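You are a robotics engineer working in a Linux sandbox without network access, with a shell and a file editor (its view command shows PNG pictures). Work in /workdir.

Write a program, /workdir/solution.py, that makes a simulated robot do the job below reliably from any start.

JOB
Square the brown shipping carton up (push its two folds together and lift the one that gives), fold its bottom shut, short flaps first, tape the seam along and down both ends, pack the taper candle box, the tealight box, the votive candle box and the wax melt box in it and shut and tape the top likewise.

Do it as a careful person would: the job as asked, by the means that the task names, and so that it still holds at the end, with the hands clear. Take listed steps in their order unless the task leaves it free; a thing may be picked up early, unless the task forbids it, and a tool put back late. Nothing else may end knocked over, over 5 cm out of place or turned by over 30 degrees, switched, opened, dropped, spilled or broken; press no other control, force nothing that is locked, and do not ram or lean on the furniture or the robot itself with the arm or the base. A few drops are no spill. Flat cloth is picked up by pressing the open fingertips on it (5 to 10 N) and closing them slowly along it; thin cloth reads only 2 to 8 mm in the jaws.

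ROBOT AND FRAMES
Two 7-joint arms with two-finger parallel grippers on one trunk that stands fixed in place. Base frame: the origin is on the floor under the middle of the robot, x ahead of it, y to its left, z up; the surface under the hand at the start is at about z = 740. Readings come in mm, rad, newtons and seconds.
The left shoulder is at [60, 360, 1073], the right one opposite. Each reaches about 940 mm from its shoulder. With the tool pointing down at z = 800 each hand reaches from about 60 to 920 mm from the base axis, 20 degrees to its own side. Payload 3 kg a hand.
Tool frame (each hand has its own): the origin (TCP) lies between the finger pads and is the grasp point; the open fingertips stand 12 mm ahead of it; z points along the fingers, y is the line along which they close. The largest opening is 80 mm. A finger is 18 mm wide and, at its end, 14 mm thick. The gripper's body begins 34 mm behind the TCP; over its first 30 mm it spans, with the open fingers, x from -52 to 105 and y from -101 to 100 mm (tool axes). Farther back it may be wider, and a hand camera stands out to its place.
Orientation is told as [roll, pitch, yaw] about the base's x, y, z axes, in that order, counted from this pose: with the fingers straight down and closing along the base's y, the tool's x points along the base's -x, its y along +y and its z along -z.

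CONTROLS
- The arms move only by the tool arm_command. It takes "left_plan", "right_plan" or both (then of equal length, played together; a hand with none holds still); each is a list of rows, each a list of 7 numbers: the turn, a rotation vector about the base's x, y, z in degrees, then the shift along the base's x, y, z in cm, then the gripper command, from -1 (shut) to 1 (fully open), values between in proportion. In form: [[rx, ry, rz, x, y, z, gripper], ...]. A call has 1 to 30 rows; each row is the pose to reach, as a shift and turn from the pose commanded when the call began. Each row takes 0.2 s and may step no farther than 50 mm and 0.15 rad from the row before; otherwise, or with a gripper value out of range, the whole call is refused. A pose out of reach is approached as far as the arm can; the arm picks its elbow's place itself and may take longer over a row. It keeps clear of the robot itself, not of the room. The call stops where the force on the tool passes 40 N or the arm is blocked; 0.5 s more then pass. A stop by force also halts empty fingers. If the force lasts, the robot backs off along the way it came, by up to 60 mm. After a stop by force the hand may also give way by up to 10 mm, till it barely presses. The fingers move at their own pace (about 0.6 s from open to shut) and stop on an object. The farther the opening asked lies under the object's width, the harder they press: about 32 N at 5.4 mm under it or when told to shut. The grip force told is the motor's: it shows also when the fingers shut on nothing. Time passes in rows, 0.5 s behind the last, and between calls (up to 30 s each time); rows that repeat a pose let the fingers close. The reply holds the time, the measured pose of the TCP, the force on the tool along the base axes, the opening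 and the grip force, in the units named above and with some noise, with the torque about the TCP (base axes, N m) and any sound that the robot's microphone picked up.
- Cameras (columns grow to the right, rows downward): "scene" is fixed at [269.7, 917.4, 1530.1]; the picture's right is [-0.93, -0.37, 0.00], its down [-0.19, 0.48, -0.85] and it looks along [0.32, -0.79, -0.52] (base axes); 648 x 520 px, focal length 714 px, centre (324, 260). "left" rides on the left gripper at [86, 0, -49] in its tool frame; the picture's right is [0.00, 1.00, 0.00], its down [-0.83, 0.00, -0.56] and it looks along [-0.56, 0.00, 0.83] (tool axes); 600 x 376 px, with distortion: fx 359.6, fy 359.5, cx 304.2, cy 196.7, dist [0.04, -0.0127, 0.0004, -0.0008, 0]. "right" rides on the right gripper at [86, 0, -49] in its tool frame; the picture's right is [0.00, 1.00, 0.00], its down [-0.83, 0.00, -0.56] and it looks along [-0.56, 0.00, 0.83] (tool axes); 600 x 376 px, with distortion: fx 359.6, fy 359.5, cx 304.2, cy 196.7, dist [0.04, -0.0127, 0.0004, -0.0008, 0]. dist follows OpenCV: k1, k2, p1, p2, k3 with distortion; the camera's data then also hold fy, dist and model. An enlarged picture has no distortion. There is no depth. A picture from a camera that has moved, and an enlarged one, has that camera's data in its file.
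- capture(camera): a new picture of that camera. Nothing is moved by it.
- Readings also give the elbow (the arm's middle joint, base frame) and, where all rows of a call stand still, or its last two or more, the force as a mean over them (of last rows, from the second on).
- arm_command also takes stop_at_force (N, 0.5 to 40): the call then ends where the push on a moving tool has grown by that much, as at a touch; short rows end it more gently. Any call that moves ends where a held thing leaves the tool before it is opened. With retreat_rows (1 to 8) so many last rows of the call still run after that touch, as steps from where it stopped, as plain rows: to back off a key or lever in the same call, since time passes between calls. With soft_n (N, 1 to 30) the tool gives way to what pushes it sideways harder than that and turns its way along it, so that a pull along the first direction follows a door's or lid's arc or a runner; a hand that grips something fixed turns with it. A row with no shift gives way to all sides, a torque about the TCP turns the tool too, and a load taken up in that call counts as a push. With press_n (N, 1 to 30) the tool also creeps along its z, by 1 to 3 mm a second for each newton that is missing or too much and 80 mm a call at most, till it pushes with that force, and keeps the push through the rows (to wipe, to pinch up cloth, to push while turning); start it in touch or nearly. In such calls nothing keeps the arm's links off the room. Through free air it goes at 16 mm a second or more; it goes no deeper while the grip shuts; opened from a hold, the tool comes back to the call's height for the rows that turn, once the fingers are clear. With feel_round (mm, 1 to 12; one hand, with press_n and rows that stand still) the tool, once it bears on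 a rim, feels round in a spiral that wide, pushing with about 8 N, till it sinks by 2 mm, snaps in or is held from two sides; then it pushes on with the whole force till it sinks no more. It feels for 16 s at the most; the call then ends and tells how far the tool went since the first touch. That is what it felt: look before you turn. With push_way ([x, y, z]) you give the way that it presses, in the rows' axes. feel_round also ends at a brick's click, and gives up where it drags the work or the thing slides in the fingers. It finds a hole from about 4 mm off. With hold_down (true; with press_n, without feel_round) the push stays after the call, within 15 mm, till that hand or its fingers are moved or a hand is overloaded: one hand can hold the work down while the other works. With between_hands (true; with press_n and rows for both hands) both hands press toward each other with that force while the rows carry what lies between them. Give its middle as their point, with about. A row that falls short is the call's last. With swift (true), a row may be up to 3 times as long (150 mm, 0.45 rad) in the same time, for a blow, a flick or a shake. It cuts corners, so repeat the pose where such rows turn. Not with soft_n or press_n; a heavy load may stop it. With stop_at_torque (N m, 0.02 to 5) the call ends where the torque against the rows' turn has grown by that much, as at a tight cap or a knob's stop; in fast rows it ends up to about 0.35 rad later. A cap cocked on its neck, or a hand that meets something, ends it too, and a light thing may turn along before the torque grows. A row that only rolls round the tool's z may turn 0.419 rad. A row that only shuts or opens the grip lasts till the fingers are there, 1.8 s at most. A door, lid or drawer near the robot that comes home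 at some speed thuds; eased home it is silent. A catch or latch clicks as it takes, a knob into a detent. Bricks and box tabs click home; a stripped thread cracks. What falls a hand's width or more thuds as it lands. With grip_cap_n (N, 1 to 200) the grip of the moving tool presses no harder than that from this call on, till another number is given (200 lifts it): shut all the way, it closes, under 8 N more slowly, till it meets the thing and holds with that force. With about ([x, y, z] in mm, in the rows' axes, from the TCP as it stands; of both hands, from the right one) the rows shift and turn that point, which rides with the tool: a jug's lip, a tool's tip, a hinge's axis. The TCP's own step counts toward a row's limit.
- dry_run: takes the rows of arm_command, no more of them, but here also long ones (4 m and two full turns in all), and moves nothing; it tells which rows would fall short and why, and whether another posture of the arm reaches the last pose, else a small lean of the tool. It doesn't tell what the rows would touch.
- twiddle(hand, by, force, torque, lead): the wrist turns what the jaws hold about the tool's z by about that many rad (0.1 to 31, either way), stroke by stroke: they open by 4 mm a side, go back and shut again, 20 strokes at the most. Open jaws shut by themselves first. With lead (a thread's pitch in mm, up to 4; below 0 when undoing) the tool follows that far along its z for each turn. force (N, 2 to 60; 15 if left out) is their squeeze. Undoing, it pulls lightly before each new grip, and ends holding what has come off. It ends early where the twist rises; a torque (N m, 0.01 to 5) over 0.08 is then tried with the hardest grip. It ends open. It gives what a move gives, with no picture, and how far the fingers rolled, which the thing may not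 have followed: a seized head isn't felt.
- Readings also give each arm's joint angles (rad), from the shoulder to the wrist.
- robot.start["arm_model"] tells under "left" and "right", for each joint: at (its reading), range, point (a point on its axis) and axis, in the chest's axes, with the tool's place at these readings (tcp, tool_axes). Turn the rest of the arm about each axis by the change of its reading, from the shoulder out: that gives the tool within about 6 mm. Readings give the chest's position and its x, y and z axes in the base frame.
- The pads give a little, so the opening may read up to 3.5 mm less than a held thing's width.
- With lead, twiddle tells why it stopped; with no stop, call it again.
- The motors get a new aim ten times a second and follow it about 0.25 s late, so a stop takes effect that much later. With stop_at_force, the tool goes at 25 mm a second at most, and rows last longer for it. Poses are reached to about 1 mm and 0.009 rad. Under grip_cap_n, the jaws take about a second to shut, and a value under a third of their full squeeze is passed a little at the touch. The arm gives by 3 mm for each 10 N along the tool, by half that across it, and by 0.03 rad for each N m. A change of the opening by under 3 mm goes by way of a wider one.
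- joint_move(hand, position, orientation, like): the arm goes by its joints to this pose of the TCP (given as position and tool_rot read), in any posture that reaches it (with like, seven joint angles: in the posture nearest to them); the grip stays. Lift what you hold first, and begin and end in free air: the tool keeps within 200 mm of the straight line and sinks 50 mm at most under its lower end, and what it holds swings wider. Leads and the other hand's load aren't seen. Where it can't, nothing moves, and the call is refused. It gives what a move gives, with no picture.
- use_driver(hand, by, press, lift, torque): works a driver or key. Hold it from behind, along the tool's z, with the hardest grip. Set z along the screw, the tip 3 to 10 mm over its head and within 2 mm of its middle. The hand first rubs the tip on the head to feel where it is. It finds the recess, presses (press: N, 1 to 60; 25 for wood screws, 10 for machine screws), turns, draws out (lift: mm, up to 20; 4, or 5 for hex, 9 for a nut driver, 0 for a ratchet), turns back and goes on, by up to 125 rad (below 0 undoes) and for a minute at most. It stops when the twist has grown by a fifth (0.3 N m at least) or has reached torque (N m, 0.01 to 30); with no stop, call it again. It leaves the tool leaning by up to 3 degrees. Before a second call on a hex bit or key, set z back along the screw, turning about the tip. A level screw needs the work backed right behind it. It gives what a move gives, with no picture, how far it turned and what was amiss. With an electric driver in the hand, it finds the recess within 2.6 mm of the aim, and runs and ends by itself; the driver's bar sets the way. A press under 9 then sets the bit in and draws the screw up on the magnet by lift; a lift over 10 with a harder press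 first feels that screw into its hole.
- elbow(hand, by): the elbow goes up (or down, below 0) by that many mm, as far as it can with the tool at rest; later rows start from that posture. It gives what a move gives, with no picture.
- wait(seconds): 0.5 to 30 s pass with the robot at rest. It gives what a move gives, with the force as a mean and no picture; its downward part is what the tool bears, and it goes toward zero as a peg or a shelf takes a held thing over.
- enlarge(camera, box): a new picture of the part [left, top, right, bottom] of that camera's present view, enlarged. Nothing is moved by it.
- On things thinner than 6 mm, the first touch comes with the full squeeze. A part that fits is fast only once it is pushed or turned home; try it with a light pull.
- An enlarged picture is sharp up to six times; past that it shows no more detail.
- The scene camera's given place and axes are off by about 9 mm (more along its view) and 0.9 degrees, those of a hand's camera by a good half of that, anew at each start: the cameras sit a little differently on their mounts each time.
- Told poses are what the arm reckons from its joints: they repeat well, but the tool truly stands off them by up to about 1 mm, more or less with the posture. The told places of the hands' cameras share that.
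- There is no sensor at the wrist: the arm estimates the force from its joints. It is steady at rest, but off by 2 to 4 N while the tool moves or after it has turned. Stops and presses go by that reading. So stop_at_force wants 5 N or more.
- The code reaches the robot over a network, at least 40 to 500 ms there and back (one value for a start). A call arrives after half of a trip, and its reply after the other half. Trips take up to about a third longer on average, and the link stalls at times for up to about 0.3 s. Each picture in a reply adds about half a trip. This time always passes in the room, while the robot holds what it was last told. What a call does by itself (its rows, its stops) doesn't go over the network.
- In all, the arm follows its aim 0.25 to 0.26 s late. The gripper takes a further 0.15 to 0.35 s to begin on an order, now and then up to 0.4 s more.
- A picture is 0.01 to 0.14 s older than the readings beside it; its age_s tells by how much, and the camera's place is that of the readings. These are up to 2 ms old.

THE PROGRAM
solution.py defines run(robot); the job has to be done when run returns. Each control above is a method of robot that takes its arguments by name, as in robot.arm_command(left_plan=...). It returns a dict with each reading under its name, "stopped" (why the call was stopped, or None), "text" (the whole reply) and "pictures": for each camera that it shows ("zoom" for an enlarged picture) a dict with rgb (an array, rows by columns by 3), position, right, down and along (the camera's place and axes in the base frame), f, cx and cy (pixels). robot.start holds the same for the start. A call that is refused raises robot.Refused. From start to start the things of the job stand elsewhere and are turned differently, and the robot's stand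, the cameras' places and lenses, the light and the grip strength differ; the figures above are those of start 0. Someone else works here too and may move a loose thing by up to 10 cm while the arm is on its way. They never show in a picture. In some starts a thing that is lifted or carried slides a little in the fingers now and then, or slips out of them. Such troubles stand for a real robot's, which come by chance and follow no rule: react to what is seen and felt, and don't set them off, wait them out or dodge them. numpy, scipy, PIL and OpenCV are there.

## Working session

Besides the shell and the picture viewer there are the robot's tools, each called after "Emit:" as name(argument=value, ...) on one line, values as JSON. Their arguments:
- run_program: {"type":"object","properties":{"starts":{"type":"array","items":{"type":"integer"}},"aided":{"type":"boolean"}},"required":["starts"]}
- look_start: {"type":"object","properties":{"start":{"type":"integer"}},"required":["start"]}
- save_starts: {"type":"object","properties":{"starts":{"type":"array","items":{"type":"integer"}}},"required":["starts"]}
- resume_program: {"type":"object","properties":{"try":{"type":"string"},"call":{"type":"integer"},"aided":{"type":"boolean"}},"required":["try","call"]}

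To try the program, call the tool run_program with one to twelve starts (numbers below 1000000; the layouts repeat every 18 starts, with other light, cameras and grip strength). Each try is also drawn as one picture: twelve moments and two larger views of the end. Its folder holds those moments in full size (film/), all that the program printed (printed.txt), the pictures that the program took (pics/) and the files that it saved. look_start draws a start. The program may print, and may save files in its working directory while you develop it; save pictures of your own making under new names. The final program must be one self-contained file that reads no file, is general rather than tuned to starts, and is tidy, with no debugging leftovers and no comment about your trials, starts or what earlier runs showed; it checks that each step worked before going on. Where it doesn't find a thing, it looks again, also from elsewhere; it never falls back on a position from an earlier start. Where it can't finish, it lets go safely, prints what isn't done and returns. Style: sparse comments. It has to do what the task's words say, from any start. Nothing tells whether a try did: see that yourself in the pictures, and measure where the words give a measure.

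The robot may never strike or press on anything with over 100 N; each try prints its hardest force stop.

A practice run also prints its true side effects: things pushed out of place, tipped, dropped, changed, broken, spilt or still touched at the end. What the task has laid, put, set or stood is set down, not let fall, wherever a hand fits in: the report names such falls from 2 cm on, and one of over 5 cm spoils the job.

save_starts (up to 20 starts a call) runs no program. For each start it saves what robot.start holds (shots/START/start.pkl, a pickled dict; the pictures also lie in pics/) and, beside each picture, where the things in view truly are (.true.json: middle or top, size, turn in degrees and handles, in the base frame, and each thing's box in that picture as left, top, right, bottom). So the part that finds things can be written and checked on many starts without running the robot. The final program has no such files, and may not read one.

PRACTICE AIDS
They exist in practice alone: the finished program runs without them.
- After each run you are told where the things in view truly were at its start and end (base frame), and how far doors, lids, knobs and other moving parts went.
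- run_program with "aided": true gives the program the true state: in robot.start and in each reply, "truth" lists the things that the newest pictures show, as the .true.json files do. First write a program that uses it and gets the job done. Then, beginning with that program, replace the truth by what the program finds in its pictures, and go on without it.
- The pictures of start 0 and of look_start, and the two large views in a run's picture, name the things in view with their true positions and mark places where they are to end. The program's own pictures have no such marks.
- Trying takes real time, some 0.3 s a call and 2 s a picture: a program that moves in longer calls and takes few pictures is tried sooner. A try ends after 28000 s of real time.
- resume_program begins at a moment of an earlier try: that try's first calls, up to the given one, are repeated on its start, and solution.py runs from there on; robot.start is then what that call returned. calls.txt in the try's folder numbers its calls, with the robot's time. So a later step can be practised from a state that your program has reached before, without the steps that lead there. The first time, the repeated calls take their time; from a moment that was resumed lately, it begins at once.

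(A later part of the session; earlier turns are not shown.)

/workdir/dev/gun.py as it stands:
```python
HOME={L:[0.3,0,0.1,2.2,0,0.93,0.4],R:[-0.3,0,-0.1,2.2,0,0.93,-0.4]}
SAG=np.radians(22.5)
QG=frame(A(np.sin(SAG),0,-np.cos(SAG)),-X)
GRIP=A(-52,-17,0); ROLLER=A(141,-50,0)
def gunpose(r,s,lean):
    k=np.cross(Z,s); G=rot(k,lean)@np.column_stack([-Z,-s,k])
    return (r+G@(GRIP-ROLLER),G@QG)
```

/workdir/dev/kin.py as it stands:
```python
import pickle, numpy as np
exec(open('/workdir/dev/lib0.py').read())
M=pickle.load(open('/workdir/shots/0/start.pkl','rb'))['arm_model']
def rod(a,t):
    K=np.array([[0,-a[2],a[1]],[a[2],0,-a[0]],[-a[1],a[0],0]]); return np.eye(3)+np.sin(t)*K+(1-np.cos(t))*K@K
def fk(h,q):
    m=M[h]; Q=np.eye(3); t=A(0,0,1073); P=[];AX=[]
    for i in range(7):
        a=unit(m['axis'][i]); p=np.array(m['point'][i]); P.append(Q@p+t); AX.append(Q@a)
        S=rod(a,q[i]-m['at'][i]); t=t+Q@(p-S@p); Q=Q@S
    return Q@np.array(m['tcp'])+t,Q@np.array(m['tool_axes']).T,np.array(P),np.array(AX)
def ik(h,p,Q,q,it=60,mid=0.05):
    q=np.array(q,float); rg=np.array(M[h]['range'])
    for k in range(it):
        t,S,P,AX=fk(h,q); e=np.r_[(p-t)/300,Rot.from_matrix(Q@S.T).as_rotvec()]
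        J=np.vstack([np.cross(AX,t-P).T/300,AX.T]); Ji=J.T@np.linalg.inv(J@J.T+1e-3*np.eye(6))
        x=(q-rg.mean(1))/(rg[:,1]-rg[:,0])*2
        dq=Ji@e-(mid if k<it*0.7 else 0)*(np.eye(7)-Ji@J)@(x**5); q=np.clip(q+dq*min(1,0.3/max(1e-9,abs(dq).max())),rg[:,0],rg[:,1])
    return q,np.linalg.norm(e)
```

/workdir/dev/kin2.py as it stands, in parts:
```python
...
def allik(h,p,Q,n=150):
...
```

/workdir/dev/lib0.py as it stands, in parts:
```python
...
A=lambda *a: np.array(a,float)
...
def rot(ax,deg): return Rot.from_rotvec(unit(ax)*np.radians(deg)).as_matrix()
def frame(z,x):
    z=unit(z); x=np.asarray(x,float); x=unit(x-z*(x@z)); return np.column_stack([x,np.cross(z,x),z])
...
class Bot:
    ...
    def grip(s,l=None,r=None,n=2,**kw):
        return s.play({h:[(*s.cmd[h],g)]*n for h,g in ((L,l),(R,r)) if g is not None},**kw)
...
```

Emit:
resume_program(try="035_start4", call=148, aided=true)

```text
start 4: the program crashed; ended at 331 s after 16 calls; force stops 0; side effects: order carton back bottom is still touched; order gun is still touched; picture: runs/037_start4/film.png
truly, at the start (base frame, mm): brown shipping carton middle [530.0, 105.0, 742.0], turned -90.0 degrees; taper candle box middle [564.0, -319.0, 753.0], turned 118.0 degrees; brown shipping carton inside top [485.0, 105.0, 828.0], turned -90.0 degrees; tealight box middle [818.0, -17.0, 757.0], turned 93.0 degrees; votive candle box middle [725.0, -66.0, 761.0], turned -173.0 degrees; wax melt box middle [702.0, -293.0, 754.0], turned 58.0 degrees; brown shipping carton left wall middle [530.0, 140.0, 749.0], turned to 2.0 degrees (shut 90.0, open 0.0); brown shipping carton left bottom flap middle [440.0, 140.0, 749.0], turned to 0.0 degrees (shut 90.0, open 0.0); brown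 shipping carton front bottom flap middle [436.0, 105.0, 742.0], turned to 0.0 degrees (shut 90.0, open 0.0); brown shipping carton left top flap middle [620.0, 140.0, 749.0], turned to 0.0 degrees (shut 90.0, open 0.0); brown shipping carton front top flap middle [624.0, 105.0, 742.0], turned to 0.0 degrees (shut 90.0, open 0.0); brown shipping carton back wall middle [530.0, -65.0, 752.0], turned to 178.0 degrees (shut 90.0, open 0.0); brown shipping carton back bottom flap middle [436.0, -65.0, 752.0], turned to 0.0 degrees (shut 90.0, open 0.0); red tape gun middle [754.0, 271.0, 769.0], turned -80.0 degrees; brown shipping carton back top flap middle [624.0, -65.0, 752.0], turned to 0.0 degrees (shut 90.0, open 0.0); brown shipping carton right top flap middle [620.0, -100.0, 745.0], turned to -0.0 degrees (shut 90.0, open 0.0)
truly, at the end (base frame, mm): brown shipping carton middle [485.0, 244.0, 876.0], turned 176.0 degrees; brown shipping carton inside top [479.0, 158.0, 921.0], turned 176.0 degrees; tealight box middle [818.0, -17.0, 757.0], turned 93.0 degrees; votive candle box middle [725.0, -66.0, 761.0], turned -173.0 degrees; wax melt box middle [702.0, -293.0, 754.0], turned 58.0 degrees; brown shipping carton right bottom flap middle [399.0, 163.0, 923.0], turned to 90.0 degrees (shut 90.0, open 0.0); brown shipping carton back bottom flap middle [474.0, 114.0, 927.0], turned to 90.3 degrees (shut 90.0, open 0.0); red tape gun middle [712.0, 140.0, 1036.0], turned 175.0 degrees; brown shipping carton back wall middle [471.0, 71.0, 876.0], turned to 90.5 degrees (shut 90.0, open 0.0); brown shipping carton right wall middle [356.0, 166.0, 876.0], turned to 89.5 degrees (shut 90.0, open 0.0); brown shipping carton front bottom flap middle [482.0,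 201.0, 927.0], turned to 90.1 degrees (shut 90.0, open 0.0); brown shipping carton left bottom flap middle [556.0, 152.0, 923.0], turned to 90.0 degrees (shut 90.0, open 0.0); brown shipping carton right top flap middle [356.0, 166.0, 786.0], turned to -0.0 degrees (shut 90.0, open 0.0); brown shipping carton front top flap middle [485.0, 243.0, 783.0], turned to 1.8 degrees (shut 90.0, open 0.0); brown shipping carton left top flap middle [599.0, 149.0, 786.0], turned to 0.0 degrees (shut 90.0, open 0.0); carton leaflet middle [1019.0, 20.0, 873.0], turned -90.0 degrees
truly, parts that move: brown shipping carton left wall turns from 90 (shut) to 0 (open) degrees: 2 at the start, 2 to 89.5 on the way, 89.5 at the end; brown shipping carton left bottom flap turns from 90 (shut) to 0 (open) degrees: 0 at the start, 0 to 90 on the way, 90 at the end; brown shipping carton front bottom flap turns from 90 (shut) to 0 (open) degrees: 0 at the start, 0 to 90.3 on the way, 90.1 at the end; brown shipping carton left top flap turns from 90 (shut) to 0 (open) degrees: 0 at the start, 0 to 0 on the way, 0 at the end; brown shipping carton front top flap turns from 90 (shut) to 0 (open) degrees: 0 at the start, 0 to 1.9 on the way, 1.8 at the end; brown shipping carton back wall turns from 90 (shut) to 0 (open) degrees: 178 at the start, 90.5 to 178 on the way, 90.5 at the end; brown shipping carton back bottom flap turns from 90 (shut) to 0 (open) degrees: 0 at the start, 0 to 90.3 on the way, 90.3 at the end; brown shipping carton back top flap turns from 90 (shut) to 0 (open) degrees: 0 at the start, 0 to 0 on the way, 0 at the end
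122 11 52; 134 4 52; 138 -9 52; 150 -12 52; tap [150, 120, 150]170 -12 52;    !! ['left hand out of reach, approached as far as the arm can: row 1 (row 1: joint 7 at its end (1 is at the shoulder); short by 8.0 mm and 0.0 rad)']
   off left [-17.3   0.7  -2. ] 0.019
tap [170, 145, 120, 150]   !! ['left hand out of reach, approached as far as the arm can: row 1 (row 1: joint 7 at its end (1 is at the shoulder); short by 17.0 mm and 0.017 rad)']
170 -12 52;    !! ['left hand out of reach, approached as far as the arm can: row 1 (row 1: joint 7 at its end (1 is at the shoulder); short by 9.0 mm and 0.0 rad)']
   off left [-16.7   0.9  -2.5] 0.019
tap [170, 125, 110, 150]   !! ['left hand out of reach, approached as far as the arm can: row 1 (row 1: joint 7 at its end (1 is at the shoulder); short by 17.0 mm and 0.017 rad)']
   off left [ 4.5 -0.3 -3.3] 0.018
205 -12 52;    !! ['left hand out of reach, approached as far as the arm can: row 1 (row 1: joint 7 at its end (1 is at the shoulder); short by 7.0 mm and 0.017 rad)']
   off left [-50.6   3.5  -2.8] 0.019
tap [205, 157, 109, 150]Traceback (most recent call last):
  File "<frozen runpy>", line 203, in _run_module_as_main
  File "<frozen runpy>", line 88, in _run_code
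  File "solution.py", line 133, in run
    r=b.play({L:[gunpose(m+s*x+Z*z,s,52) for x in xs+xs[-1:]*5]}); at[0]=A(xs[-1],z,52)
  File "solution.py", line 39, in play
    rep=s.note(s.r.arm_command(**args,**kw))
               ~~~~~~~~~~~~~~~^^^^^^^^^^^^^
           ~~~~~~~~~~~~^^
Refused: row 1 steps farther than a row can; nothing moved
```

```bash
cd /workdir
cat > /tmp/k2.py <<'E'
exec(open('/workdir/dev/kin2.py').read())
def gp(r,s,lean,th,flip):
    S=np.radians(29 if flip else 22.5); QG=frame(A(np.sin(S),0,-np.cos(S)),X if flip else -X)
    k=np.cross(Z,s); G=rot(k,lean)@np.column_stack([-Z,-s,k])
    return (r+G@(A(-37,-17,0)-ROLLER),rot(k,th)@G@QG)
def tl(h,p,Q,v=0):
    q,m,E=allik(h,p,Q,120); ok=(q[:,4]>.3)&(q[:,5]>.25)&(E[:,2]>1200)&(abs(q[:,0])<2)&(E[:,1]>250)
    if not ok.any(): return '  --  '
    m=m[ok][0]; return f'{m.min():.2f}j{m.argmin()+1}'+(str(q[ok][0]) if v else '')
print('            near0 near-15 | hi0 hi-15| far50+20 far60+15 lo')
for x,y in((450,50),(450,150),(540,50),(540,150)):
  for ps in (0,12,24,36):
    s=rot(Z,ps)@X; k=np.cross(Z,s); m=A(x,y,841); f=1
    print(x,y,ps,*[tl(L,*gp(m-s*135-Z*45,s,l,0,f)) for l in(0,-15)],'|',*[tl(L,*gp(m-s*135+Z*40,s,l,0,f)) for l in(0,-15)],'|',*[tl(L,*gp(m+s*135+Z*70,s,l,t,f)) for l,t in ((50,20),(60,15))],tl(L,*gp(m+s*135-Z*45,s,60,15,f),1))
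E
OMP_NUM_THREADS=1 python3 /tmp/k2.py
```

```text
            near0 near-15 | hi0 hi-15| far50+20 far60+15 lo
450 50 0 0.13j4 0.06j4 | 0.08j4 0.01j4 | 0.63j4   --     --  
450 50 12 0.25j5 0.11j4 | 0.21j4 0.14j4 | 0.95j4 0.82j4   --  
450 50 24 0.25j5 0.10j5 | 0.34j4 0.30j4 | 1.21j4 1.11j2 0.95j2[-0.   0.8  0.   1.6  1.4  1.5 -1.1]
450 50 36   --     --   | 0.43j4 0.46j4 | 0.98j4 1.06j4 1.11j2[-0.1  0.6  0.   1.9  1.5  1.4 -1.2]
450 150 0   --     --   |   --     --   | 0.68j4   --     --  
450 150 12   --     --   |   --     --   | 0.95j4 0.81j4   --  
450 150 24 0.12j4   --   | 0.05j4 0.02j4 | 1.18j4 1.07j4 0.93j2[-0.2  0.8  0.   1.6  1.3  1.6 -1.1]
450 150 36 0.13j4 0.01j5 | 0.15j4 0.19j4 | 1.04j4 1.13j4 1.07j2[-0.2  0.7 -0.   1.9  1.4  1.6 -1.2]
540 50 0 0.30j4 0.23j4 | 0.30j4 0.18j4 |   --     --     --  
540 50 12 0.43j4 0.30j4 | 0.37j4 0.34j4 |   --     --     --  
540 50 24 0.42j4 0.02j5 | 0.49j4 0.40j5 | 0.81j4 0.65j4   --  
540 50 36 0.05j5   --   | 0.47j5   --   | 1.11j4 1.02j4 0.89j2[-0.1  0.8  0.   1.5  1.5  1.4 -1. ]
540 150 0 0.18j4   --   | 0.21j4   --   |   --     --     --  
540 150 12 0.18j4 0.11j4 | 0.15j4 0.06j4 |   --     --     --  
540 150 24 0.30j4 0.17j4 | 0.26j4 0.20j4 | 0.77j4 0.58j4   --  
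540 150 36 0.31j4   --   | 0.38j4 0.32j4 | 1.06j4 0.95j4 0.85j2[-0.2  0.9 -0.   1.5  1.4  1.5 -1. ]
```

```bash
cd /workdir
sed -n '/^def run/,$p' runs/009_start4/solution.py; cut -c1-170 runs/009_start4/printed.txt | head -40; for r in 010 011; do grep -c . runs/${r}_start4/printed.txt; done; grep "N:" runs/01[01]_start4/printed.txt | cut -d: -f2-
```

```text
def run(robot):
    b=Bot(robot)
    c=A(530,105,740); u=-Y; ax=np.cross(u,Z)
    def stop(s,z,tilt):
        Q=rot(ax,tilt)@frame(-Z,-u)
        return (c+u*s+Z*z-Q@A(9,0,12),Q)
    def hook(s,z,tilt):
        Q=rot(ax,-tilt)@R0
        return (c+u*s+Z*z-Q@A(0,-40,12),Q)
    b.grip(l=50)
    b.go(l=stop(-150,100,0),r=hook(305,100,12)); b.go(l=stop(-150,1,0),r=hook(305,4,12),v=15); b.pic('scene')
    b.go(l=stop(-139,1,0),r=hook(291,4,12),v=3); b.say('touch'); b.st()
    b.go(l=stop(-135,1,0),r=hook(286,4,12),v=1); b.say('touch'); b.st()
    for a in (10,20,35,50,65,80,90):
        t=np.radians(a); k=np.clip((a-25)/55,0,1)
        b.go(l=stop(-135,1+10*k*k,36*k),r=hook(120+170*np.cos(t)-4+6*k,3+170*np.sin(t)-5-14*k,12),v=4); b.say(a); b.st()
    b.look(c+Z*80,250); b.pic(L); b.pic(R)
touch t=8 | l [529.8 235.3 753.2] F[ 0.1  3.  -0.2] w50.0 | r [ 529.9 -149.5  763.9] F[-1.4 -1.3 -1. ] w79.9
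    C[530, 105, 742]y-90t0 kb=0 kt=0 kw=178 fb=0 ft=0 in[485, 105, 828]y-90 lb=0 lt=0 lw=2 rt=0 gun[754, 271, 769]y-80t0
touch t=10 | l [530.2 234.4 753.4] F[-0.8  9.9  2.2] w50.0 | r [ 530.8 -147.   763.6] F[-0.5 -6.9 -0.8] w79.9
    
10 t=12 | l [530.3 234.8 753.4] F[ 0.2 11.1  1.5] w50.0 | r [ 530.5 -145.3  787.8] F[ -2.  -10.8  -0.7] w79.9
    C[530, 106, 749]y-90t3 in[485, 111, 835]y-90
20 t=14 | l [530.3 236.5 753.2] F[-0.6 16.   2.4] w50.0 | r [ 531.3 -140.1  816.4] F[ -1.3 -17.2  -0.1] w79.9
    C[530, 108, 757]y-90t7 in[486, 119, 843]y-90
35 t=17 | l [529.4 243.3 752.8] F[-0.8 29.2 -1.8] w50.0 | r [ 532.5 -126.7  855. ] F[ -1.8 -30.9   4.6] w79.9
    C[530, 116, 769]y-89t13 in[485, 135, 854]y-89
50 t=20 | l [530.1 237.  756.6] F[-0.4  7.9 -2.4] w50.0 | r [530.9 -88.3 883.4] F[-0.6 -7.6  2.5] w79.9
    C[530, 105, 745]y-90t2 kw=128 in[486, 102, 832]y-90 lw=52
65 t=23 | l [530.4 239.9 759.5] F[-1.1  8.5 -5.8] w50.0 | r [531.7 -52.2 906.8] F[-1.1 -9.9  9.7] w79.9
    C[531, 106, 747]y-90t3 kw=113 in[486, 102, 834]y-90 lw=67
   off right [ 2.1 -0.7 10.7] 0.026
80 t=26 | l [529.8 241.2 764.1] F[-1.   4.1 -6.5] w50.0 | r [532.1 -10.6 922.2] F[-4.  -7.9 19.4] w79.9
    C[531, 106, 751]y-90t4 kw=97 in[486, 100, 837]y-90 lw=83
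   !! ['stopped in row 8 (right hand): the force on the tool passed its limit at 40 N (the readings are from after the stop); the commanded pose is now the measured one']
90 t=28 | l [530.7 245.2 763.6] F[-0.6  3.6  0. ] w50.0 | r [531.5  19.8 920.8] F[-1.5 -3.1 -0.9] w79.9
    C[531, 107, 742]y-90t0 kw=90 in[486, 106, 829]y-90 lw=90
19
29
```

```bash
cd /workdir && grep -l "for zr,tr,tl" runs/*/solution.py; cat $(dirname $(grep -l "for zr,tr,tl" runs/*/solution.py | head -1))/printed.txt; sed -n '/^def run/,$p' runs/006_start4/solution.py; cut -c1-150 runs/006_start4/printed.txt | head -24
```

```text
runs/018_start4/solution.py
4 12 0  7N:2.0 9N:2.0 11N:2.0 12N:2.0 14N:2.0 14N:2.0 17N:2.0
4 12 6  7N:2.0 8N:2.0 10N:2.0 12N:2.0 13N:2.0 16N:2.0 17N:2.0
8 8 0  6N:2.0 6N:2.0 9N:2.0 10N:2.0 14N:2.0 14N:2.0 16N:2.0
8 8 6  4N:2.0 6N:2.0 9N:2.0 10N:2.0 12N:2.0 12N:8.9
10.5 6 0  6N:2.0 8N:2.0 10N:2.0 11N:5.8
10.5 6 6  6N:2.0 6N:2.0 9N:3.4 9N:6.4
10.5 20 6  7N:2.0 7N:2.0 9N:2.6 9N:6.9
8 20 6  6N:2.0 8N:2.0 10N:2.0 11N:2.0 12N:5.2
4 30 6  7N:2.0 8N:2.0 9N:3.2 10N:5.2
8 8 10  5N:2.0 8N:2.0 11N:2.0 9N:2.1 13N:2.1 13N:2.1 14N:3.5
def run(robot):
    b=Bot(robot)
    c=A(530,105,740); u=-Y; 
    QL=frame(-Z,Y); QR=frame(rot(X,10)@-Z,Y)
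    b.grip(50,50)
    tl=c-u*142+Z*1; tr=c+u*310+Z*3
    pl=tl-12*QL[:,2]; pr=tr-12*QR[:,2]
    b.go(l=[(pl+Z*100,QL),pl+Z*10],r=[(pr+Z*100,QR),pr+Z*10])
    b.go(l=pl-Z*10,v=1,stop_at_force=6); b.say('table')
    b.go(r=pr-Z*10,v=1,stop_at_force=6); b.say('table')
    b.go(l=pl,r=pr,v=15)
    b.pic('scene')
    b.go(l=pl+u*10,r=pr-u*7,v=2); b.st()
    b.go(r=pr-u*30,v=1,stop_at_force=10); b.say('press'); b.st()
    pr=b.cmd[R][0]-u*3
    for a in (5,10,20,35,60,75,90,100,110,120):
        t=np.radians(a)
        if a==60:
            Q=frame(rot(X,-45)@-Z,-X)
            b.go(l=[pl-u*70+Z*30,(pl-u*70+Z*30,frame(-Z,-X))]); b.st('free'); b.grip(l=0)
            b.go(l=[(pl-u*70+Z*60,Q),c-u*145+Z*60])
        b.go(r=pr+170*(u*(np.cos(t)-1)+Z*(np.sin(t)-0.035)),v=6); b.say(a); b.st()
        if a in(35,): b.look(c+Z*80,250); break
    b.go(l=pl-u*50+Z*10); b.st('left off')
    b.by(R,u*50,v=5); b.st('right off')
    b.wait(10); b.st()
   !! ["stopped in row 14 (left hand): the force on the tool changed by as much as was asked; the commanded pose now lies on the row's line, as far al
table t=9 | l [530.6 246.8 751.9] F[-0.2 -0.2  0.6] w50.0 | r [ 530.3 -206.7  764.9] F[-1.5  0.4  0.5] w50.0
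   !! ["stopped in row 13 (right hand): the force on the tool changed by as much as was asked; the commanded pose now lies on the row's line, as far a
table t=12 | l [530.4 247.7 752.1] F[ 0.1 -1.5  0.2] w50.0 | r [ 530.3 -206.9  753.9] F[-0.8 -0.7  2.6] w50.0
    C[530, 105, 742]y-90t0 kb=0 kt=0 kw=178 fb=0 ft=0 in[485, 105, 828]y-90 lb=0 lt=0 lw=2 rt=0 gun[754, 271, 769]y-80t0
   !! ["stopped in row 18 (right hand): the force on the tool changed by as much as was asked; the commanded pose now lies on the row's line, as far a
press t=19 | l [529.7 241.6 753.2] F[-0.1  0.7  0.7] w50.0 | r [ 530.1 -187.6  754.9] F[ 0.1 -0.9 -0.5] w50.0
    C[530, 112, 742]y-90t0 in[485, 112, 828]y-90
5 t=20 | l [529.6 242.8 753.1] F[0.1 4.1 0.5] w50.0 | r [ 530.  -186.   763.4] F[ 0.3 -5.  -1.5] w50.0
    C[530, 114, 743]y-90t0 in[486, 115, 829]y-90
10 t=21 | l [529.7 243.7 753.2] F[0.1 6.5 0.2] w50.0 | r [ 530.3 -184.7  777.6] F[ 0.2 -6.4 -0.6] w50.0
    C[530, 115, 747]y-90t2 in[486, 118, 833]y-90
20 t=23 | l [529.6 245.1 753.3] F[0.  9.4 0. ] w50.0 | r [ 530.5 -177.3  806.6] F[ 1.3 -8.4 -0.6] w50.0
    C[530, 116, 744]y-90t1 kw=164 in[486, 117, 831]y-90 lw=16
35 t=25 | l [529.4 245.3 753.1] F[0.4 9.7 0.6] w50.0 | r [ 530.4 -157.2  847.5] F[-0.3 -9.2  2.2] w50.0
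    C[530, 115, 742]y-90t0 kw=147 in[486, 115, 828]y-90 lw=33
   off left [-0.6  3.7  0.6] 0.003
   left off C[529, 136, 742]y-90t0 kw=178 in[485, 136, 828]y-90 lw=2 rb=0
   right off 
    
```

```bash
cd /workdir
mkdir -p src && cat > src/a_base.py <<'E'
"""Squares a flat carton, folds and tapes its bottom, packs four boxes, folds and tapes its top."""
import itertools

import cv2
import numpy as np
from scipy.optimize import least_squares
from scipy.spatial.transform import Rotation

L, R = 'left', 'right'
X, Y, Z = np.eye(3)
DOWN = np.diag([-1., 1., -1.])
SHOULDER = {L: np.array([60., 360., 1073.]), R: np.array([60., -360., 1073.])}
SIDE = {L: 1, R: -1}
TABLE = 740.

# Carton, mm: spans between the middles of the boards, wall heights, flap length, board thickness.
LONG, SHORT, LONG_HIGH, SHORT_HIGH, FLAP, BOARD = 243.5, 173.5, 101., 93., 86., 3.5
BOXES = {'taper candle box': (170, 48, 26), 'tealight box': (122, 42, 35),
         'votive candle box': (96, 50, 42), 'wax melt box': (84, 52, 28)}

# Tape gun lying on its side, from the middle of its roll: x toward the nose, y toward the blade, z up.
GUN_GRIP = np.array([-72., -26., 0.])
GUN_ROLLER = np.array([107., -59., 0.])
GUN_MIDDLE = 29.
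GUN_SAG = 29.


class Failed(Exception):
    """A step could not be done."""


def vec(*values):
    return np.array(values, float)


def unit(v):
    return np.asarray(v, float) / np.linalg.norm(v)


def sin(degrees):
    return np.sin(np.radians(degrees))


def cos(degrees):
    return np.cos(np.radians(degrees))


def wrap(degrees, period=360.):
    return (degrees + period / 2) % period - period / 2


def ramp(x, low, high):
    return float(np.clip((x - low) / (high - low), 0, 1))


def rot(axis, degrees):
    return Rotation.from_rotvec(unit(axis) * np.radians(degrees)).as_matrix()


def heading(degrees):
    return vec(cos(degrees), sin(degrees), 0)


def azimuth(v):
    return np.degrees(np.arctan2(v[1], v[0]))


def at_height(p, z):
    return vec(p[0], p[1], z)


def frame(z, x):
    z = unit(z)
    x = unit(x - z * (x @ z))
    return np.column_stack([x, np.cross(z, x), z])


def leaning(toward, degrees, camera):
    """Fingers down, the wrist leaning toward one side, the camera on another."""
    return frame(-Z * cos(degrees) - toward * sin(degrees), camera)


def tip_at(point, Q, x=0., y=0.):
    """The pose that puts the spot (x, y) of the fingertips' plane on a point."""
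    return point - Q @ vec(x, y, 12), Q


def turn_between(Qa, Qb):
    return Rotation.from_matrix(Qb @ Qa.T).as_rotvec()


def blend(a, b, t):
    return a[0] + (b[0] - a[0]) * t, Rotation.from_rotvec(turn_between(a[1], b[1]) * t).as_matrix() @ a[1]


def shifted(pose, by):
    return pose[0] + by, pose[1]


def steps(points, sizes):
    """Points along a polyline of parameters, no farther apart than sizes; without the first."""
    points = np.array(points, float)
    out = []
    for a, b in zip(points, points[1:]):
        count = max(1, int(np.ceil(np.max(np.abs(b - a) / sizes))))
        out += list(np.linspace(a, b, count + 1)[1:])
    return out


def rectangle(centre, yaw, x_range, y_range):
    e, n = heading(yaw)[:2], heading(yaw + 90)[:2]
    return np.array([centre[:2] + e * x_range[i] + n * y_range[j] for i, j in ((0, 0), (1, 0), (1, 1), (0, 1))])


def gap(a, b):
    """Clearance of two rectangles along their sides' normals; negative where they overlap."""
    axes = np.array([unit(r[i] - r[0]) for r in (a, b) for i in (1, 3)]).T
    pa, pb = a @ axes, b @ axes
    return np.maximum(pa.min(0) - pb.max(0), pb.min(0) - pa.max(0)).max()


def least_gap(shape, others):
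    return min([gap(shape, other) for other in others], default=1e3)
E
cat > src/b_arms.py <<'E'


class Arms:
    """Absolute poses on top of the robot's relative rows."""

    POSTURE = {L: [0.3, 0, 0.1, 2.2, 0, 0.93, 0.4], R: [-0.3, 0, -0.1, 2.2, 0, 0.93, -0.4]}
    PARK = {L: vec(400, 470, 1100), R: vec(420, -300, 1100)}

    def __init__(self, robot):
        self.robot = robot
        self.last = robot.start
        self.aim = {h: self.pose(h) for h in (L, R)}
        self.opening = {h: 0. if self.squeeze(h) > 5 else self.width(h) for h in (L, R)}
        self.sounds = []

    def pose(self, h):
        turn = Rotation.from_euler('xyz', self.last[h + '_tool_rot']).as_matrix()
        return np.array(self.last[h + '_position'], float), turn @ DOWN

    def force(self, h):
        return np.array(self.last[h + '_force'], float)

    def width(self, h):
        return self.last[h + '_grip_width']

    def squeeze(self, h):
        return self.last[h + '_gripper_force']

    def note(self, reply):
        if 'left_position' in reply:
            self.last = reply
        for line in reply['text'].splitlines():
            if line.startswith('heard:'):
                self.sounds += [sound.strip() for sound in line[6:].split(',')]
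        return reply

    def wait(self, seconds=0.5):
        self.note(self.robot.wait(seconds=seconds))

    def play(self, rows, **options):
        """Runs equally long lists of poses; False if the arms were stopped or fell short."""
        for first in range(0, len(next(iter(rows.values()))), 30):
            part = {h: poses[first:first + 30] for h, poses in rows.items()}
            plans = {h + '_plan': [np.r_[np.degrees(turn_between(self.aim[h][1], Q)), (p - self.aim[h][0]) / 10,
                                         np.clip(self.opening[h] / 40 - 1, -1, 1)].tolist() for p, Q in poses]
                     for h, poses in part.items()}
            reply = self.note(self.robot.arm_command(**plans, **options))
            arrived = not reply['stopped']
            for h, poses in part.items():
                self.aim[h] = poses[-1]
                p, Q = self.pose(h)
                slack = 3 + 0.35 * np.linalg.norm(self.force(h))
                if (reply['stopped'] or np.linalg.norm(p - poses[-1][0]) > slack
                        or np.linalg.norm(turn_between(Q, poses[-1][1])) > 0.01 * slack):
                    self.aim[h] = p, Q
                    arrived = arrived and 'out of reach' not in reply['text']
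            if not arrived:
                return False
            if any(self.aim[h] is not poses[-1] for h, poses in part.items()):
                return self.move({h: poses[first + len(part[h]) - 1:] for h, poses in rows.items()}, **options) \
                    if len(next(iter(rows.values()))) > 1 else True
        return True

    def move(self, paths, step=40., spin=7., **options):
        """Goes through a pose or a list of poses for each hand, at most step mm and spin degrees a row."""
        paths = {h: path if isinstance(path, list) else [path] for h, path in paths.items()}
        rows = {h: [] for h in paths}
        here = dict(self.aim)
        for i in range(max(map(len, paths.values()))):
            goal = {h: path[min(i, len(path) - 1)] for h, path in paths.items()}
            count = int(np.ceil(max(max(np.linalg.norm(goal[h][0] - here[h][0]) / step, 1e-6,
                                        np.degrees(np.linalg.norm(turn_between(here[h][1], goal[h][1]))) / spin)
                                    for h in paths)))
            for h in paths:
                rows[h] += [blend(here[h], goal[h], (j + 1) / count) for j in range(count)]
            here = goal
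        return self.play(rows, **options)

    def go(self, paths, step=40., spin=7., **options):
        if not self.move(paths, step, spin, **options):
            raise Failed('an arm was stopped or could not reach')

    def shift(self, shifts, step=40.):
        self.go({h: shifted(self.aim[h], by) for h, by in shifts.items()}, step)

    def jaws(self, openings):
        self.opening.update(openings)
        self.play({h: [self.aim[h]] * 2 for h in openings})

    @staticmethod
    def yaw(h, pose):
        """The turn of a tool about the vertical, counted so that the wrist's range has no jump."""
        x, y, z, w = Rotation.from_matrix(pose[1] @ DOWN).as_quat()
        middle = azimuth(pose[0] - SHOULDER[h]) - 45 * SIDE[h]
        return middle + wrap(2 * np.degrees(np.arctan2(z, w)) - middle)

    def travel(self, goals, height, step=45., spin=8.):
        """Up to a height, across, turning the way that the wrist can, and down to the goals."""
        paths = {}
        for h, goal in goals.items():
            a, b = [(at_height(p, max(p[2], height)), Q) for p, Q in (self.aim[h], goal)]
            paths[h] = a, b, self.yaw(h, b) - self.yaw(h, a)
        count = int(max(max(np.linalg.norm(b[0] - a[0]) / step, abs(turn) / spin) for a, b, turn in paths.values()) * 1.1) + 1
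        for h, (a, b, turn) in paths.items():
            unturned = b[0], rot(Z, -turn) @ b[1]
            across = [(t, blend(a, unturned, t)) for t in np.linspace(0, 1, count + 1)]
            paths[h] = [(p, rot(Z, turn * t) @ Q) for t, (p, Q) in across] + [goals[h]]
        self.go(paths, step, spin)

    def untwist(self, h, like=None):
        """Brings the arm into an easy posture with the tool where it is."""
        p, Q = self.aim[h]
        self.note(self.robot.joint_move(hand=h, position=p.tolist(), like=like or self.POSTURE[h],
                                        orientation=Rotation.from_matrix(Q @ DOWN).as_euler('xyz').tolist()))
        self.aim[h] = self.pose(h)

    def park(self, *hands):
        self.travel({h: (self.PARK[h], DOWN) for h in hands}, 1080)
        for h in hands:
            angles = self.last[h + '_joint angles']
            if abs(angles[4]) > 0.35 or abs(angles[2]) > 1:
                self.untwist(h)

    def press(self, ways, newtons, limit, rest=None):
        """Creeps along each hand's way until the hands push with that force; the travel, or None."""
        if rest is None:
            self.wait()
            rest = {h: self.force(h) for h in ways}
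        gone = 0.
        while True:
            push = np.mean([(rest[h] - self.force(h)) @ way for h, way in ways.items()])
            if push >= newtons - 0.5:
                return gone
            if gone >= limit:
                return None
            step = np.clip((newtons - push) / 3.3, 0.4, 3)
            self.go({h: [shifted(self.aim[h], way * step)] * 3 for h, way in ways.items()})
            gone += step
E
cat > src/t_truth.py <<'E'


class Eyes:
    def __init__(self, robot, arms):
        self.robot, self.arms = robot, arms
        self.T = {}
        self.edge = 340.

    def truth(self):
        now = {}
        for c in ('scene', L, R):
            rep = self.arms.note(self.robot.capture(camera=c))
            now.update({t['name'].replace('brown shipping carton', 'C'): t for t in rep['truth']})
        self.T.update(now)
        return now

    def carton(self):
        T = self.truth(); us = []; ws = []
        for n, sg in (('front bottom', -1), ('front top', 1), ('back bottom', 1), ('back top', -1)):
            if f'C {n} flap' in T: us.append(sg * np.array(T[f'C {n} flap']['axis']))
        for n in ('left', 'right', 'back'):
            if f'C {n} wall' in T:
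                t = T[f'C {n} wall']; ws.append(-np.array(t['axis'])); a = t['now'] if n != 'back' else 180 - t['now']
        u = unit(np.mean(us, 0)); w = unit(np.mean(ws, 0)); v = unit(np.cross(u, w))
        c = np.array(T['C']['centre']) if 'C' in T else np.array(T['C back wall']['centre']) - 170 * (u * cos(a) + v * sin(a)) - 3.5 * v
        mid = c + 85 * (u * cos(a) + v * sin(a)) + 1.75 * v
        print('   C', mid.round(), f'u{azimuth(u):.0f} a{a:.0f} wz{w[2]:.2f}', *[('k' if 'back' in n else n[2]) + n.split()[2][0] + f"{t['now']:.0f}" for n, t in sorted(T.items()) if 'flap' in n and abs(t['now']) > 1.5])
        return c, u, v, w, a, mid

    def survey(self):
        self.arms.travel({L: (vec(520, 330, 1150), DOWN), R: (vec(480, -250, 1150), DOWN)}, 1000)
        self.truth()
        self.arms.park(L, R)
        c, u = self.carton()[:2]
        self.edge = rectangle(c, azimuth(u), (-120, 290), (-136, 136))[:, 0].min() - 10

    def lying(self):
        c, u, v, w, a, mid = self.carton()
        return at_height(c, TABLE), heading(azimuth(u)), a

    def standing(self):
        c, u, v, w, a, mid = self.carton()
        return at_height(mid, TABLE), heading(wrap(azimuth(u), 180)), a if w[2] < 0 else 180 - a

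    def gun(self, fresh=True):
        if fresh: self.truth()
        t = self.T['red tape gun']
        return np.array(t['centre']) + rot(Z, t['yaw']) @ vec(34, 9, 0), t['yaw']

    def box(self, name, fresh=True):
        if fresh: self.truth()
        return np.array(self.T[name]['centre']), self.T[name]['yaw']

    def gun_slip(self):
        t = self.truth().get('red tape gun')
        p, Q = self.arms.pose(L)
        d = GUN_TOOL @ Q.T @ (np.array(t['centre']) - p) + GUN_GRIP + vec(34, 9, 0)
        print('   gun slip', d.round(1), 'w', self.arms.width(L), 'F', self.arms.squeeze(L))
        return vec(d[0], 0, 0)
E
cat > src/d_job.py <<'E'


GUN_TOOL = frame(vec(sin(GUN_SAG), 0, -cos(GUN_SAG)), X)


class Job:
    def __init__(self, robot):
        self.arms = Arms(robot)
        self.eyes = Eyes(robot, self.arms)
        self.gun_home = None
        self.packed = []

    # Where things go

    def box_outlines(self, but=None):
        places = [(self.eyes.box(name, False), size) for name, size in BOXES.items()
                  if name != but and name not in self.packed]
        return [rectangle(c, yaw, (-size[0] / 2, size[0] / 2), (-size[1] / 2, size[1] / 2)) for (c, yaw), size in places]

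    def gun_outlines(self):
        hub, yaw = self.eyes.gun(False)
        return [rectangle(hub, yaw, (-57, 122), (-73, 56)), rectangle(hub, yaw, (-190, -57), (-45, -12))]

    def turning_spot(self, centre):
        """Where the lying carton can be turned round."""
        others = self.box_outlines() + self.gun_outlines()
        rims = np.concatenate([np.linspace(r, np.roll(r, 1, 0), 12).reshape(-1, 2) for r in others])

        def cost(p):
            room = np.linalg.norm(rims - p[:2], axis=1).min()
            return 10 * max(0, 225 - room) + abs(p[0] - 520) + 0.5 * abs(p[1] - 110)
        return min((vec(x, y, TABLE) for x in self.eyes.edge + np.arange(85, 260, 10) for y in range(0, 300, 10)), key=cost)

    def working_spot(self):
        """Where and how the carton stands so that both arms can work on it and the boxes can be picked up."""
        others = self.box_outlines() + self.gun_outlines()
        hands = [rectangle(*self.eyes.box(name, False), (-55, 55), (-105, 105)) for name in BOXES if name not in self.packed]

        def seam(p):
            return azimuth(p - SHOULDER[L]) + 58

        def cost(p):
            outline = rectangle(p, seam(p), (-125, 125), (-90, 90))
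            reach = np.linalg.norm((p - SHOULDER[L])[:2])
            return (10 * max(0, 45 - least_gap(outline, others)) + 3 * max(0, 15 - least_gap(outline, hands))
                    + abs(reach - 545) + 0.3 * abs(p[1] - 40))
        spot = min((vec(x, y, TABLE) for x in self.eyes.edge + np.arange(100, 270, 10) for y in range(-40, 260, 10)), key=cost)
        return spot, seam(spot)

    # Squaring

    def square(self):
        arms = self.arms
        centre, u, _ = self.eyes.lying()
        w = np.cross(Z, u)
        stopper, lifter = (L, R) if u[1] < 0 else (R, L)
        others = self.box_outlines() + self.gun_outlines()

        def room(offset):
            fingers = ((288, 325), (offset - 12, offset + 12)), ((-155, -120), (offset - 42, offset + 42))
            return min(10, *[least_gap(rectangle(centre, azimuth(u), *f), others) for f in fingers]) - abs(offset) / 20
        centre = centre + w * max(range(-20, 21, 5), key=room)
        floor = {L: 0., R: 0.}

        def stop(s, z, tilt):
            return tip_at(centre + u * s + Z * (z + floor[stopper]), leaning(-u, tilt, -u), x=9)

        def hook(s, z, tilt):
            Q = leaning(u, tilt, -w * np.sign(w[0]))
            return tip_at(centre + u * s + Z * (z + floor[lifter]), Q, y=40 * np.sign(Q[:, 1] @ u))

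        arms.opening.update({stopper: 40, lifter: 80})
        arms.travel({stopper: stop(-150, 70, 0), lifter: hook(300, 70, 6)}, TABLE + 200)
        arms.go({stopper: stop(-150, 4, 0), lifter: hook(300, 5, 6)}, 15)
        for h, clear in ((stopper, 4), (lifter, 5 - 14 * sin(6))):
            gone = arms.press({h: -Z}, 5, 9)
            if gone is None:
                raise Failed('the table was not felt beside the carton')
            floor[h] = clear - gone + 1.5
            arms.shift({h: Z * gone})
        print('floor', floor)
        arms.go({stopper: stop(-146, 0.8, 5), lifter: hook(298, 9.8, 6)}, 5)
        arms.wait()
        rest = {h: arms.force(h) for h in (L, R)}
        arms.go({stopper: stop(-139, 0.8, 5), lifter: hook(292, 9.8, 6)}, 2)
        gone = arms.press({stopper: u, lifter: -u}, 7, 7, rest)
        if gone is None:
            raise Failed('the folds were not felt between the hands')

        def opened(a):
            tilt = 5 + 22 * ramp(a, 25, 60)
            give = max(0, 21 - 69 * cos(a) / sin(a))
            return {stopper: stop(-139 + gone - give, 0.8, tilt),
                    lifter: hook(122 - gone + 170 * cos(a) + 4 * ramp(a, 25, 80),
                                 3.9 + 170 * sin(a) - 18.5 * ramp(a, 60, 90), 6 + 6 * ramp(a, 25, 60))}

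        print('gone', gone)
        for first, last in itertools.pairwise((2, 12, 20, 28, 45, 60, 75, 90)):
            poses = [opened(a) for a in steps([first, last], 2)]
            arms.go({h: [pose[h] for pose in poses] for h in (L, R)})
            print(last, arms.force(stopper) - rest[stopper], arms.force(lifter) - rest[lifter])
            if last < 30 and not 2 < (arms.force(lifter) - rest[lifter]) @ u < 22:
                raise Failed('the fold did not give')
        arms.go({stopper: [stop(-190, 5, 27), stop(-215, 70, 20), stop(-330, 130, 20), stop(-350, 260, 10)]}, 25)

        # Card springs back, so the creases are bent well past square.
        top = arms.aim[lifter]
        arc = steps([(90, 0), (105, 0), (131, 1), (110, 3), (90, 7), (62, 14)], (2.5, 9))
        arms.go({lifter: [shifted(top, 170 * (u * cos(a) + Z * (sin(a) - 1)) + Z * up) for a, up in arc]})
        arms.shift({lifter: Z * 60 + u * 5}, 15)
        arms.park(L, R)
        if self.eyes.lying()[2] < 55:
            raise Failed('the carton did not stay open')

    def turn_lying(self):
        """Turns the open carton between both hands until its bottom faces the left arm."""
        arms = self.arms
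        for _ in range(3):
            centre, u, skew = self.eyes.lying()
            turn = wrap(180 - azimuth(u))
            spot = self.turning_spot(centre)
            if abs(turn) < 12 and np.linalg.norm(spot - centre) < 50:
                return
            print('turn spot', spot)
            top = centre + u * 170 * cos(skew) + Z * (170 * sin(skew) - 3)
            left = np.sign((rot(Z, turn / 2) @ u)[1])
            out = {L: u * left, R: -u * left}
            span = {h: 133 + (7 if out[h] @ u < 0 else 0) for h in out}
            beside = {h: (top + out[h] * (span[h] + 18), frame(-Z, out[h])) for h in out}
            arms.opening.update({L: 80, R: 80})
            arms.travel({h: shifted(beside[h], Z * 60) for h in out}, TABLE + 260)
            arms.go(beside, 20)
            arms.wait()
            rest = {h: arms.force(h) for h in out}
            arms.shift({h: -15 * out[h] for h in out}, 5)
            if arms.press({h: -out[h] for h in out}, 4, 14, rest) is None:
                raise Failed('the carton was not felt between the hands')
            held = dict(arms.aim)
            arms.go({h: [(centre + (spot - centre) * ramp(t, 0, 0.35) + rot(Z, turn * ramp(t, 0.15, 1)) @ (held[h][0] - centre),
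                          rot(Z, turn * ramp(t, 0.15, 1)) @ held[h][1]) for t in np.linspace(0, 1, 40)] for h in out}, 15)
            arms.shift({h: rot(Z, turn) @ out[h] * 20 for h in out}, 8)
            arms.park(L, R)
        raise Failed('the carton could not be turned')

    def stand_up(self):
        """Takes the carton by an upper flap and stands it bottom up on the working spot."""
        arms = self.arms
        centre, u, skew = self.eyes.lying()
        w = np.cross(Z, u)
        grip = centre + u * (170 * cos(skew) - 30) + Z * (170 * sin(skew) + 5) - w * 118
        Q = frame(w, u)
        arms.opening[L] = 40
        arms.travel({L: (grip - w * 70, Q)}, TABLE + 260)
        arms.go({L: (grip, Q)}, 12)
        arms.jaws({L: 0})
        print('flap width', arms.width(L), arms.squeeze(L))
        pivot = centre + w * 136.5
        arms.go({L: [(pivot + rot(-u, 90 * t) @ (grip - pivot) - w * 200 * t + Z * 12 * ramp(t, 0, 0.3), rot(-u, 90 * t) @ Q)
                     for t in np.linspace(0, 1, 30)]})
        spot, seam = self.working_spot()
        print('spot', spot, seam)
        p, Q = arms.aim[L]
        turn = rot(Z, wrap(seam - azimuth(-u)))
        goal = at_height(spot - turn @ w * 84, p[2]), turn @ Q
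        arms.go({L: goal}, 12, 3)
        arms.shift({L: -Z * 12}, 3)
        arms.jaws({L: 30})
        arms.shift({L: Z * 50}, 15)
        arms.park(L)

    # Folding

    def fold_short_flaps(self, rim, deepest):
        """Both hands bend the short flaps in at once, so that their pushes cancel and square the carton."""
        arms = self.arms
        centre, s, skew = self.eyes.standing()
        normal = rot(Z, 90 - skew) @ s

        def pose(h, bend, reach):
            side = SIDE[h]
            bend = min(bend, deepest[h])
            inward = -side * unit(normal + (s - normal) * ramp(bend, 0, 80))
            Q = frame(-Z, side * rot(Z, 70) @ s)
            point = (centre + side * s * LONG / 2 + Z * (rim - 4) + reach * (Z * cos(bend) + inward * sin(bend))
                     + 2 * (Z * sin(bend) - inward * cos(bend)))
            return tip_at(point, Q, y=54 * np.sign(Q[:, 1] @ inward))

        arms.opening.update({L: 80, R: 80})
        arms.travel({h: pose(h, -14, 130) for h in (L, R)}, TABLE + rim + 150)
        arms.go({h: pose(h, -24, 64) for h in (L, R)}, 15)
        arc = steps([(-24, 64), (0, 60), (90, 59), (105, 60), (120, 64), (90, 59), (60, 66), (30, 120)], (5, 8))
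        arms.go({h: [pose(h, *a) for a in arc] for h in (L, R)})
        arms.park(L, R)

    def fold_long_flaps(self, rim):
        """The right hand keeps both short flaps down until the first long flap covers them."""
        arms = self.arms
        centre, s, _ = self.eyes.standing()
        k = np.cross(Z, s)

        def holder(along, up, roll):
            Q = rot(-k, roll) @ leaning(-k, 28, k)
            return tip_at(centre + s * along + k * 4 + Z * (rim + up), Q, x=-9, y=-54 * np.sign(Q[:, 1] @ s))

        def folder(h, bend, reach):
            inward = -SIDE[h] * k
            point = (centre - inward * SHORT / 2 + s * (132 if h == L else 0) + Z * rim
                     + reach * (Z * cos(bend) + inward * sin(bend)) + 2 * (Z * sin(bend) - inward * cos(bend)))
            return tip_at(point, leaning(-inward, 20, -inward))

        def fold(h, *arc):
            arms.go({h: [folder(h, *a) for a in steps(arc, (3, 4))]})

        edge = FLAP - 2.5
        crease = (48, edge), (89, edge), (89, edge), (70, edge + 1), (55, edge + 5), (45, 115)
        arms.opening.update({L: 80, R: 80})
        arms.travel({L: folder(L, 0, 125), R: holder(-72, 120, 15)}, TABLE + rim + 150)
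        arms.go({L: folder(L, -1, 94), R: holder(-72, 55, 15)}, 15)
        arms.go({R: [holder(*a) for a in steps([(-72, 55, 15), (-66, 22, 15), (-47, 20, 15), (-48, 0, 13), (-54, -6, 0)], (4, 4, 2))]})
        print('holder', arms.force(R)); self.eyes.standing()
        fold(L, (-1, 94), (-1, edge), (48, edge))
        self.eyes.standing()
        arms.go({R: [shifted(arms.aim[R], Z * 36 - k * 8), shifted(arms.aim[R], Z * 140 - k * 30)]}, 12)
        arms.shift({R: Z * 20 - k * 120})
        fold(L, *crease)
        arms.park(L, R)
        centre, s, _ = self.eyes.standing()
        k = np.cross(Z, s)
        arms.travel({R: folder(R, 0, 125)}, TABLE + rim + 150)
        fold(R, (0, 125), (-1, 94), (-1, edge), *crease)
        arms.park(R)

    # Taping

    def gun_grip(self, hub, yaw):
        return hub + rot(Z, yaw) @ GUN_GRIP, rot(Z, yaw) @ GUN_TOOL

    def take_gun(self):
        arms = self.arms
        self.gun_home = self.eyes.gun()
        grip = self.gun_grip(*self.gun_home)
        back = -heading(self.gun_home[1])
        arms.opening[L] = 40
        arms.travel({L: shifted(grip, Z * 70 + back * 8)}, 1080)
        arms.go({L: [shifted(grip, back * 8), grip]}, 10)
        print('q', arms.last['left_joint angles'])
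        arms.jaws({L: 0})
        arms.shift({L: Z * 30}, 6)
        self.eyes.gun_slip()

    def swing(self, seam):
        """The way of the gun from over its place to upright beside the carton."""
        p, Q = self.gun_grip(*self.gun_home)
        high, beside = at_height(p, 1130), vec(520, 400, 1200)
        turn = wrap(seam - 90 - self.gun_home[1]) - 360
        return ([(high, Q)] + [(high + (beside - high) * ramp(t, 0, 0.3), rot(Z, -180 * t) @ Q) for t in np.linspace(0, 1, 30)]
                + [(beside, rot(Z, turn + 90) @ Q), (beside, self.gun_pose(beside, heading(seam), 90)[1]),
                   (beside, self.gun_pose(beside, heading(seam), 0)[1])])

    @staticmethod
    def gun_pose(roller, s, lean, pry=0., slip=np.zeros(3)):
        k = np.cross(Z, s)
        G = rot(k, lean) @ np.column_stack([-Z, -s, k])
        return roller + G @ (GUN_GRIP - GUN_ROLLER - slip), rot(k, pry) @ G @ GUN_TOOL
E
cat > src/z_dev.py <<'E'


np.set_printoptions(precision=1, suppress=True, linewidth=200)
_note = Arms.note
def _loud(self, reply):
    extra = [l[:150] for l in reply['text'].split('\n') if not l.startswith(('clock', 'left_', 'right_', 'chest')) and 'joints allow' not in l and 'stops so far' not in l and 'as much as was asked' not in l and 'picture' not in l and l.strip()]
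    extra = [l.replace('hand out of reach, approached as far as the arm can', 'SHORT').replace('(1 is at the shoulder)', '') for l in extra if 'mean over' not in l]
    if extra: print('   !!', _count[0] + 1, *extra)
    _count[0] += 1
    return _note(self, reply)
_count = [0]
Arms.note = _loud
def mark(job, name):
    print('==', name, 'call', _count[0], 't', round(job.arms.last['clock']))
E
cat > mk <<'E'
#!/bin/bash
cd /workdir; cat src/a_base.py src/b_arms.py ${EYES:-src/t_truth.py} src/d_job.py src/z_dev.py - > solution.py; python3 -m py_compile solution.py
E
chmod +x mk; ./mk <<'E'
def run(robot):
    j=Job(robot); j.eyes.survey(); print(j.eyes.edge)
    j.square(); mark(j,'square'); j.turn_lying(); mark(j,'turn'); j.stand_up(); mark(j,'stand')
    j.fold_short_flaps(186.5,{L:120,R:120}); mark(j,'short'); j.fold_long_flaps(186.5); mark(j,'long')
    s=j.eyes.standing()[1]; j.take_gun(); mark(j,'gun')
    j.arms.go({L:j.swing(azimuth(s))},35,6); j.eyes.gun_slip(); print(j.arms.last['left_joint angles']); mark(j,'swing')
E
```

```text
(no output)
```

```bash
cd /workdir && python3 - <<'E'
s=open('src/d_job.py').read()
a=s.index("        turn = wrap(seam - 90"); e=s.index("    @staticmethod\n    def gun_pose")
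s=s[:a]+'''        return [(high, Q)] + [(beside, self.gun_pose(beside, heading(seam), lean)[1]) for lean in (50, 0)]

'''+s[e:]
s=s.replace("at_height(p, 1130), vec(520, 400, 1200)","at_height(p, 1060), vec(560, 360, 1220)")
open('src/d_job.py','w').write(s)
E
cat > /tmp/m1.py <<'E'
def run(robot):
    j=Job(robot); j.eyes.survey(); print(j.eyes.edge)
    j.square(); mark(j,'square'); j.turn_lying(); mark(j,'turn'); j.stand_up(); mark(j,'stand')
    j.fold_short_flaps(186.5,{L:120,R:120}); mark(j,'short'); j.fold_long_flaps(186.5); mark(j,'long')
    s=j.eyes.standing()[1]; j.take_gun(); mark(j,'gun')
    j.arms.go({L:j.swing(azimuth(s))},35,6); j.eyes.gun_slip(); print(j.arms.last['left_joint angles']); mark(j,'swing')
E
./mk < /tmp/m1.py
```

```text
(no output)
```

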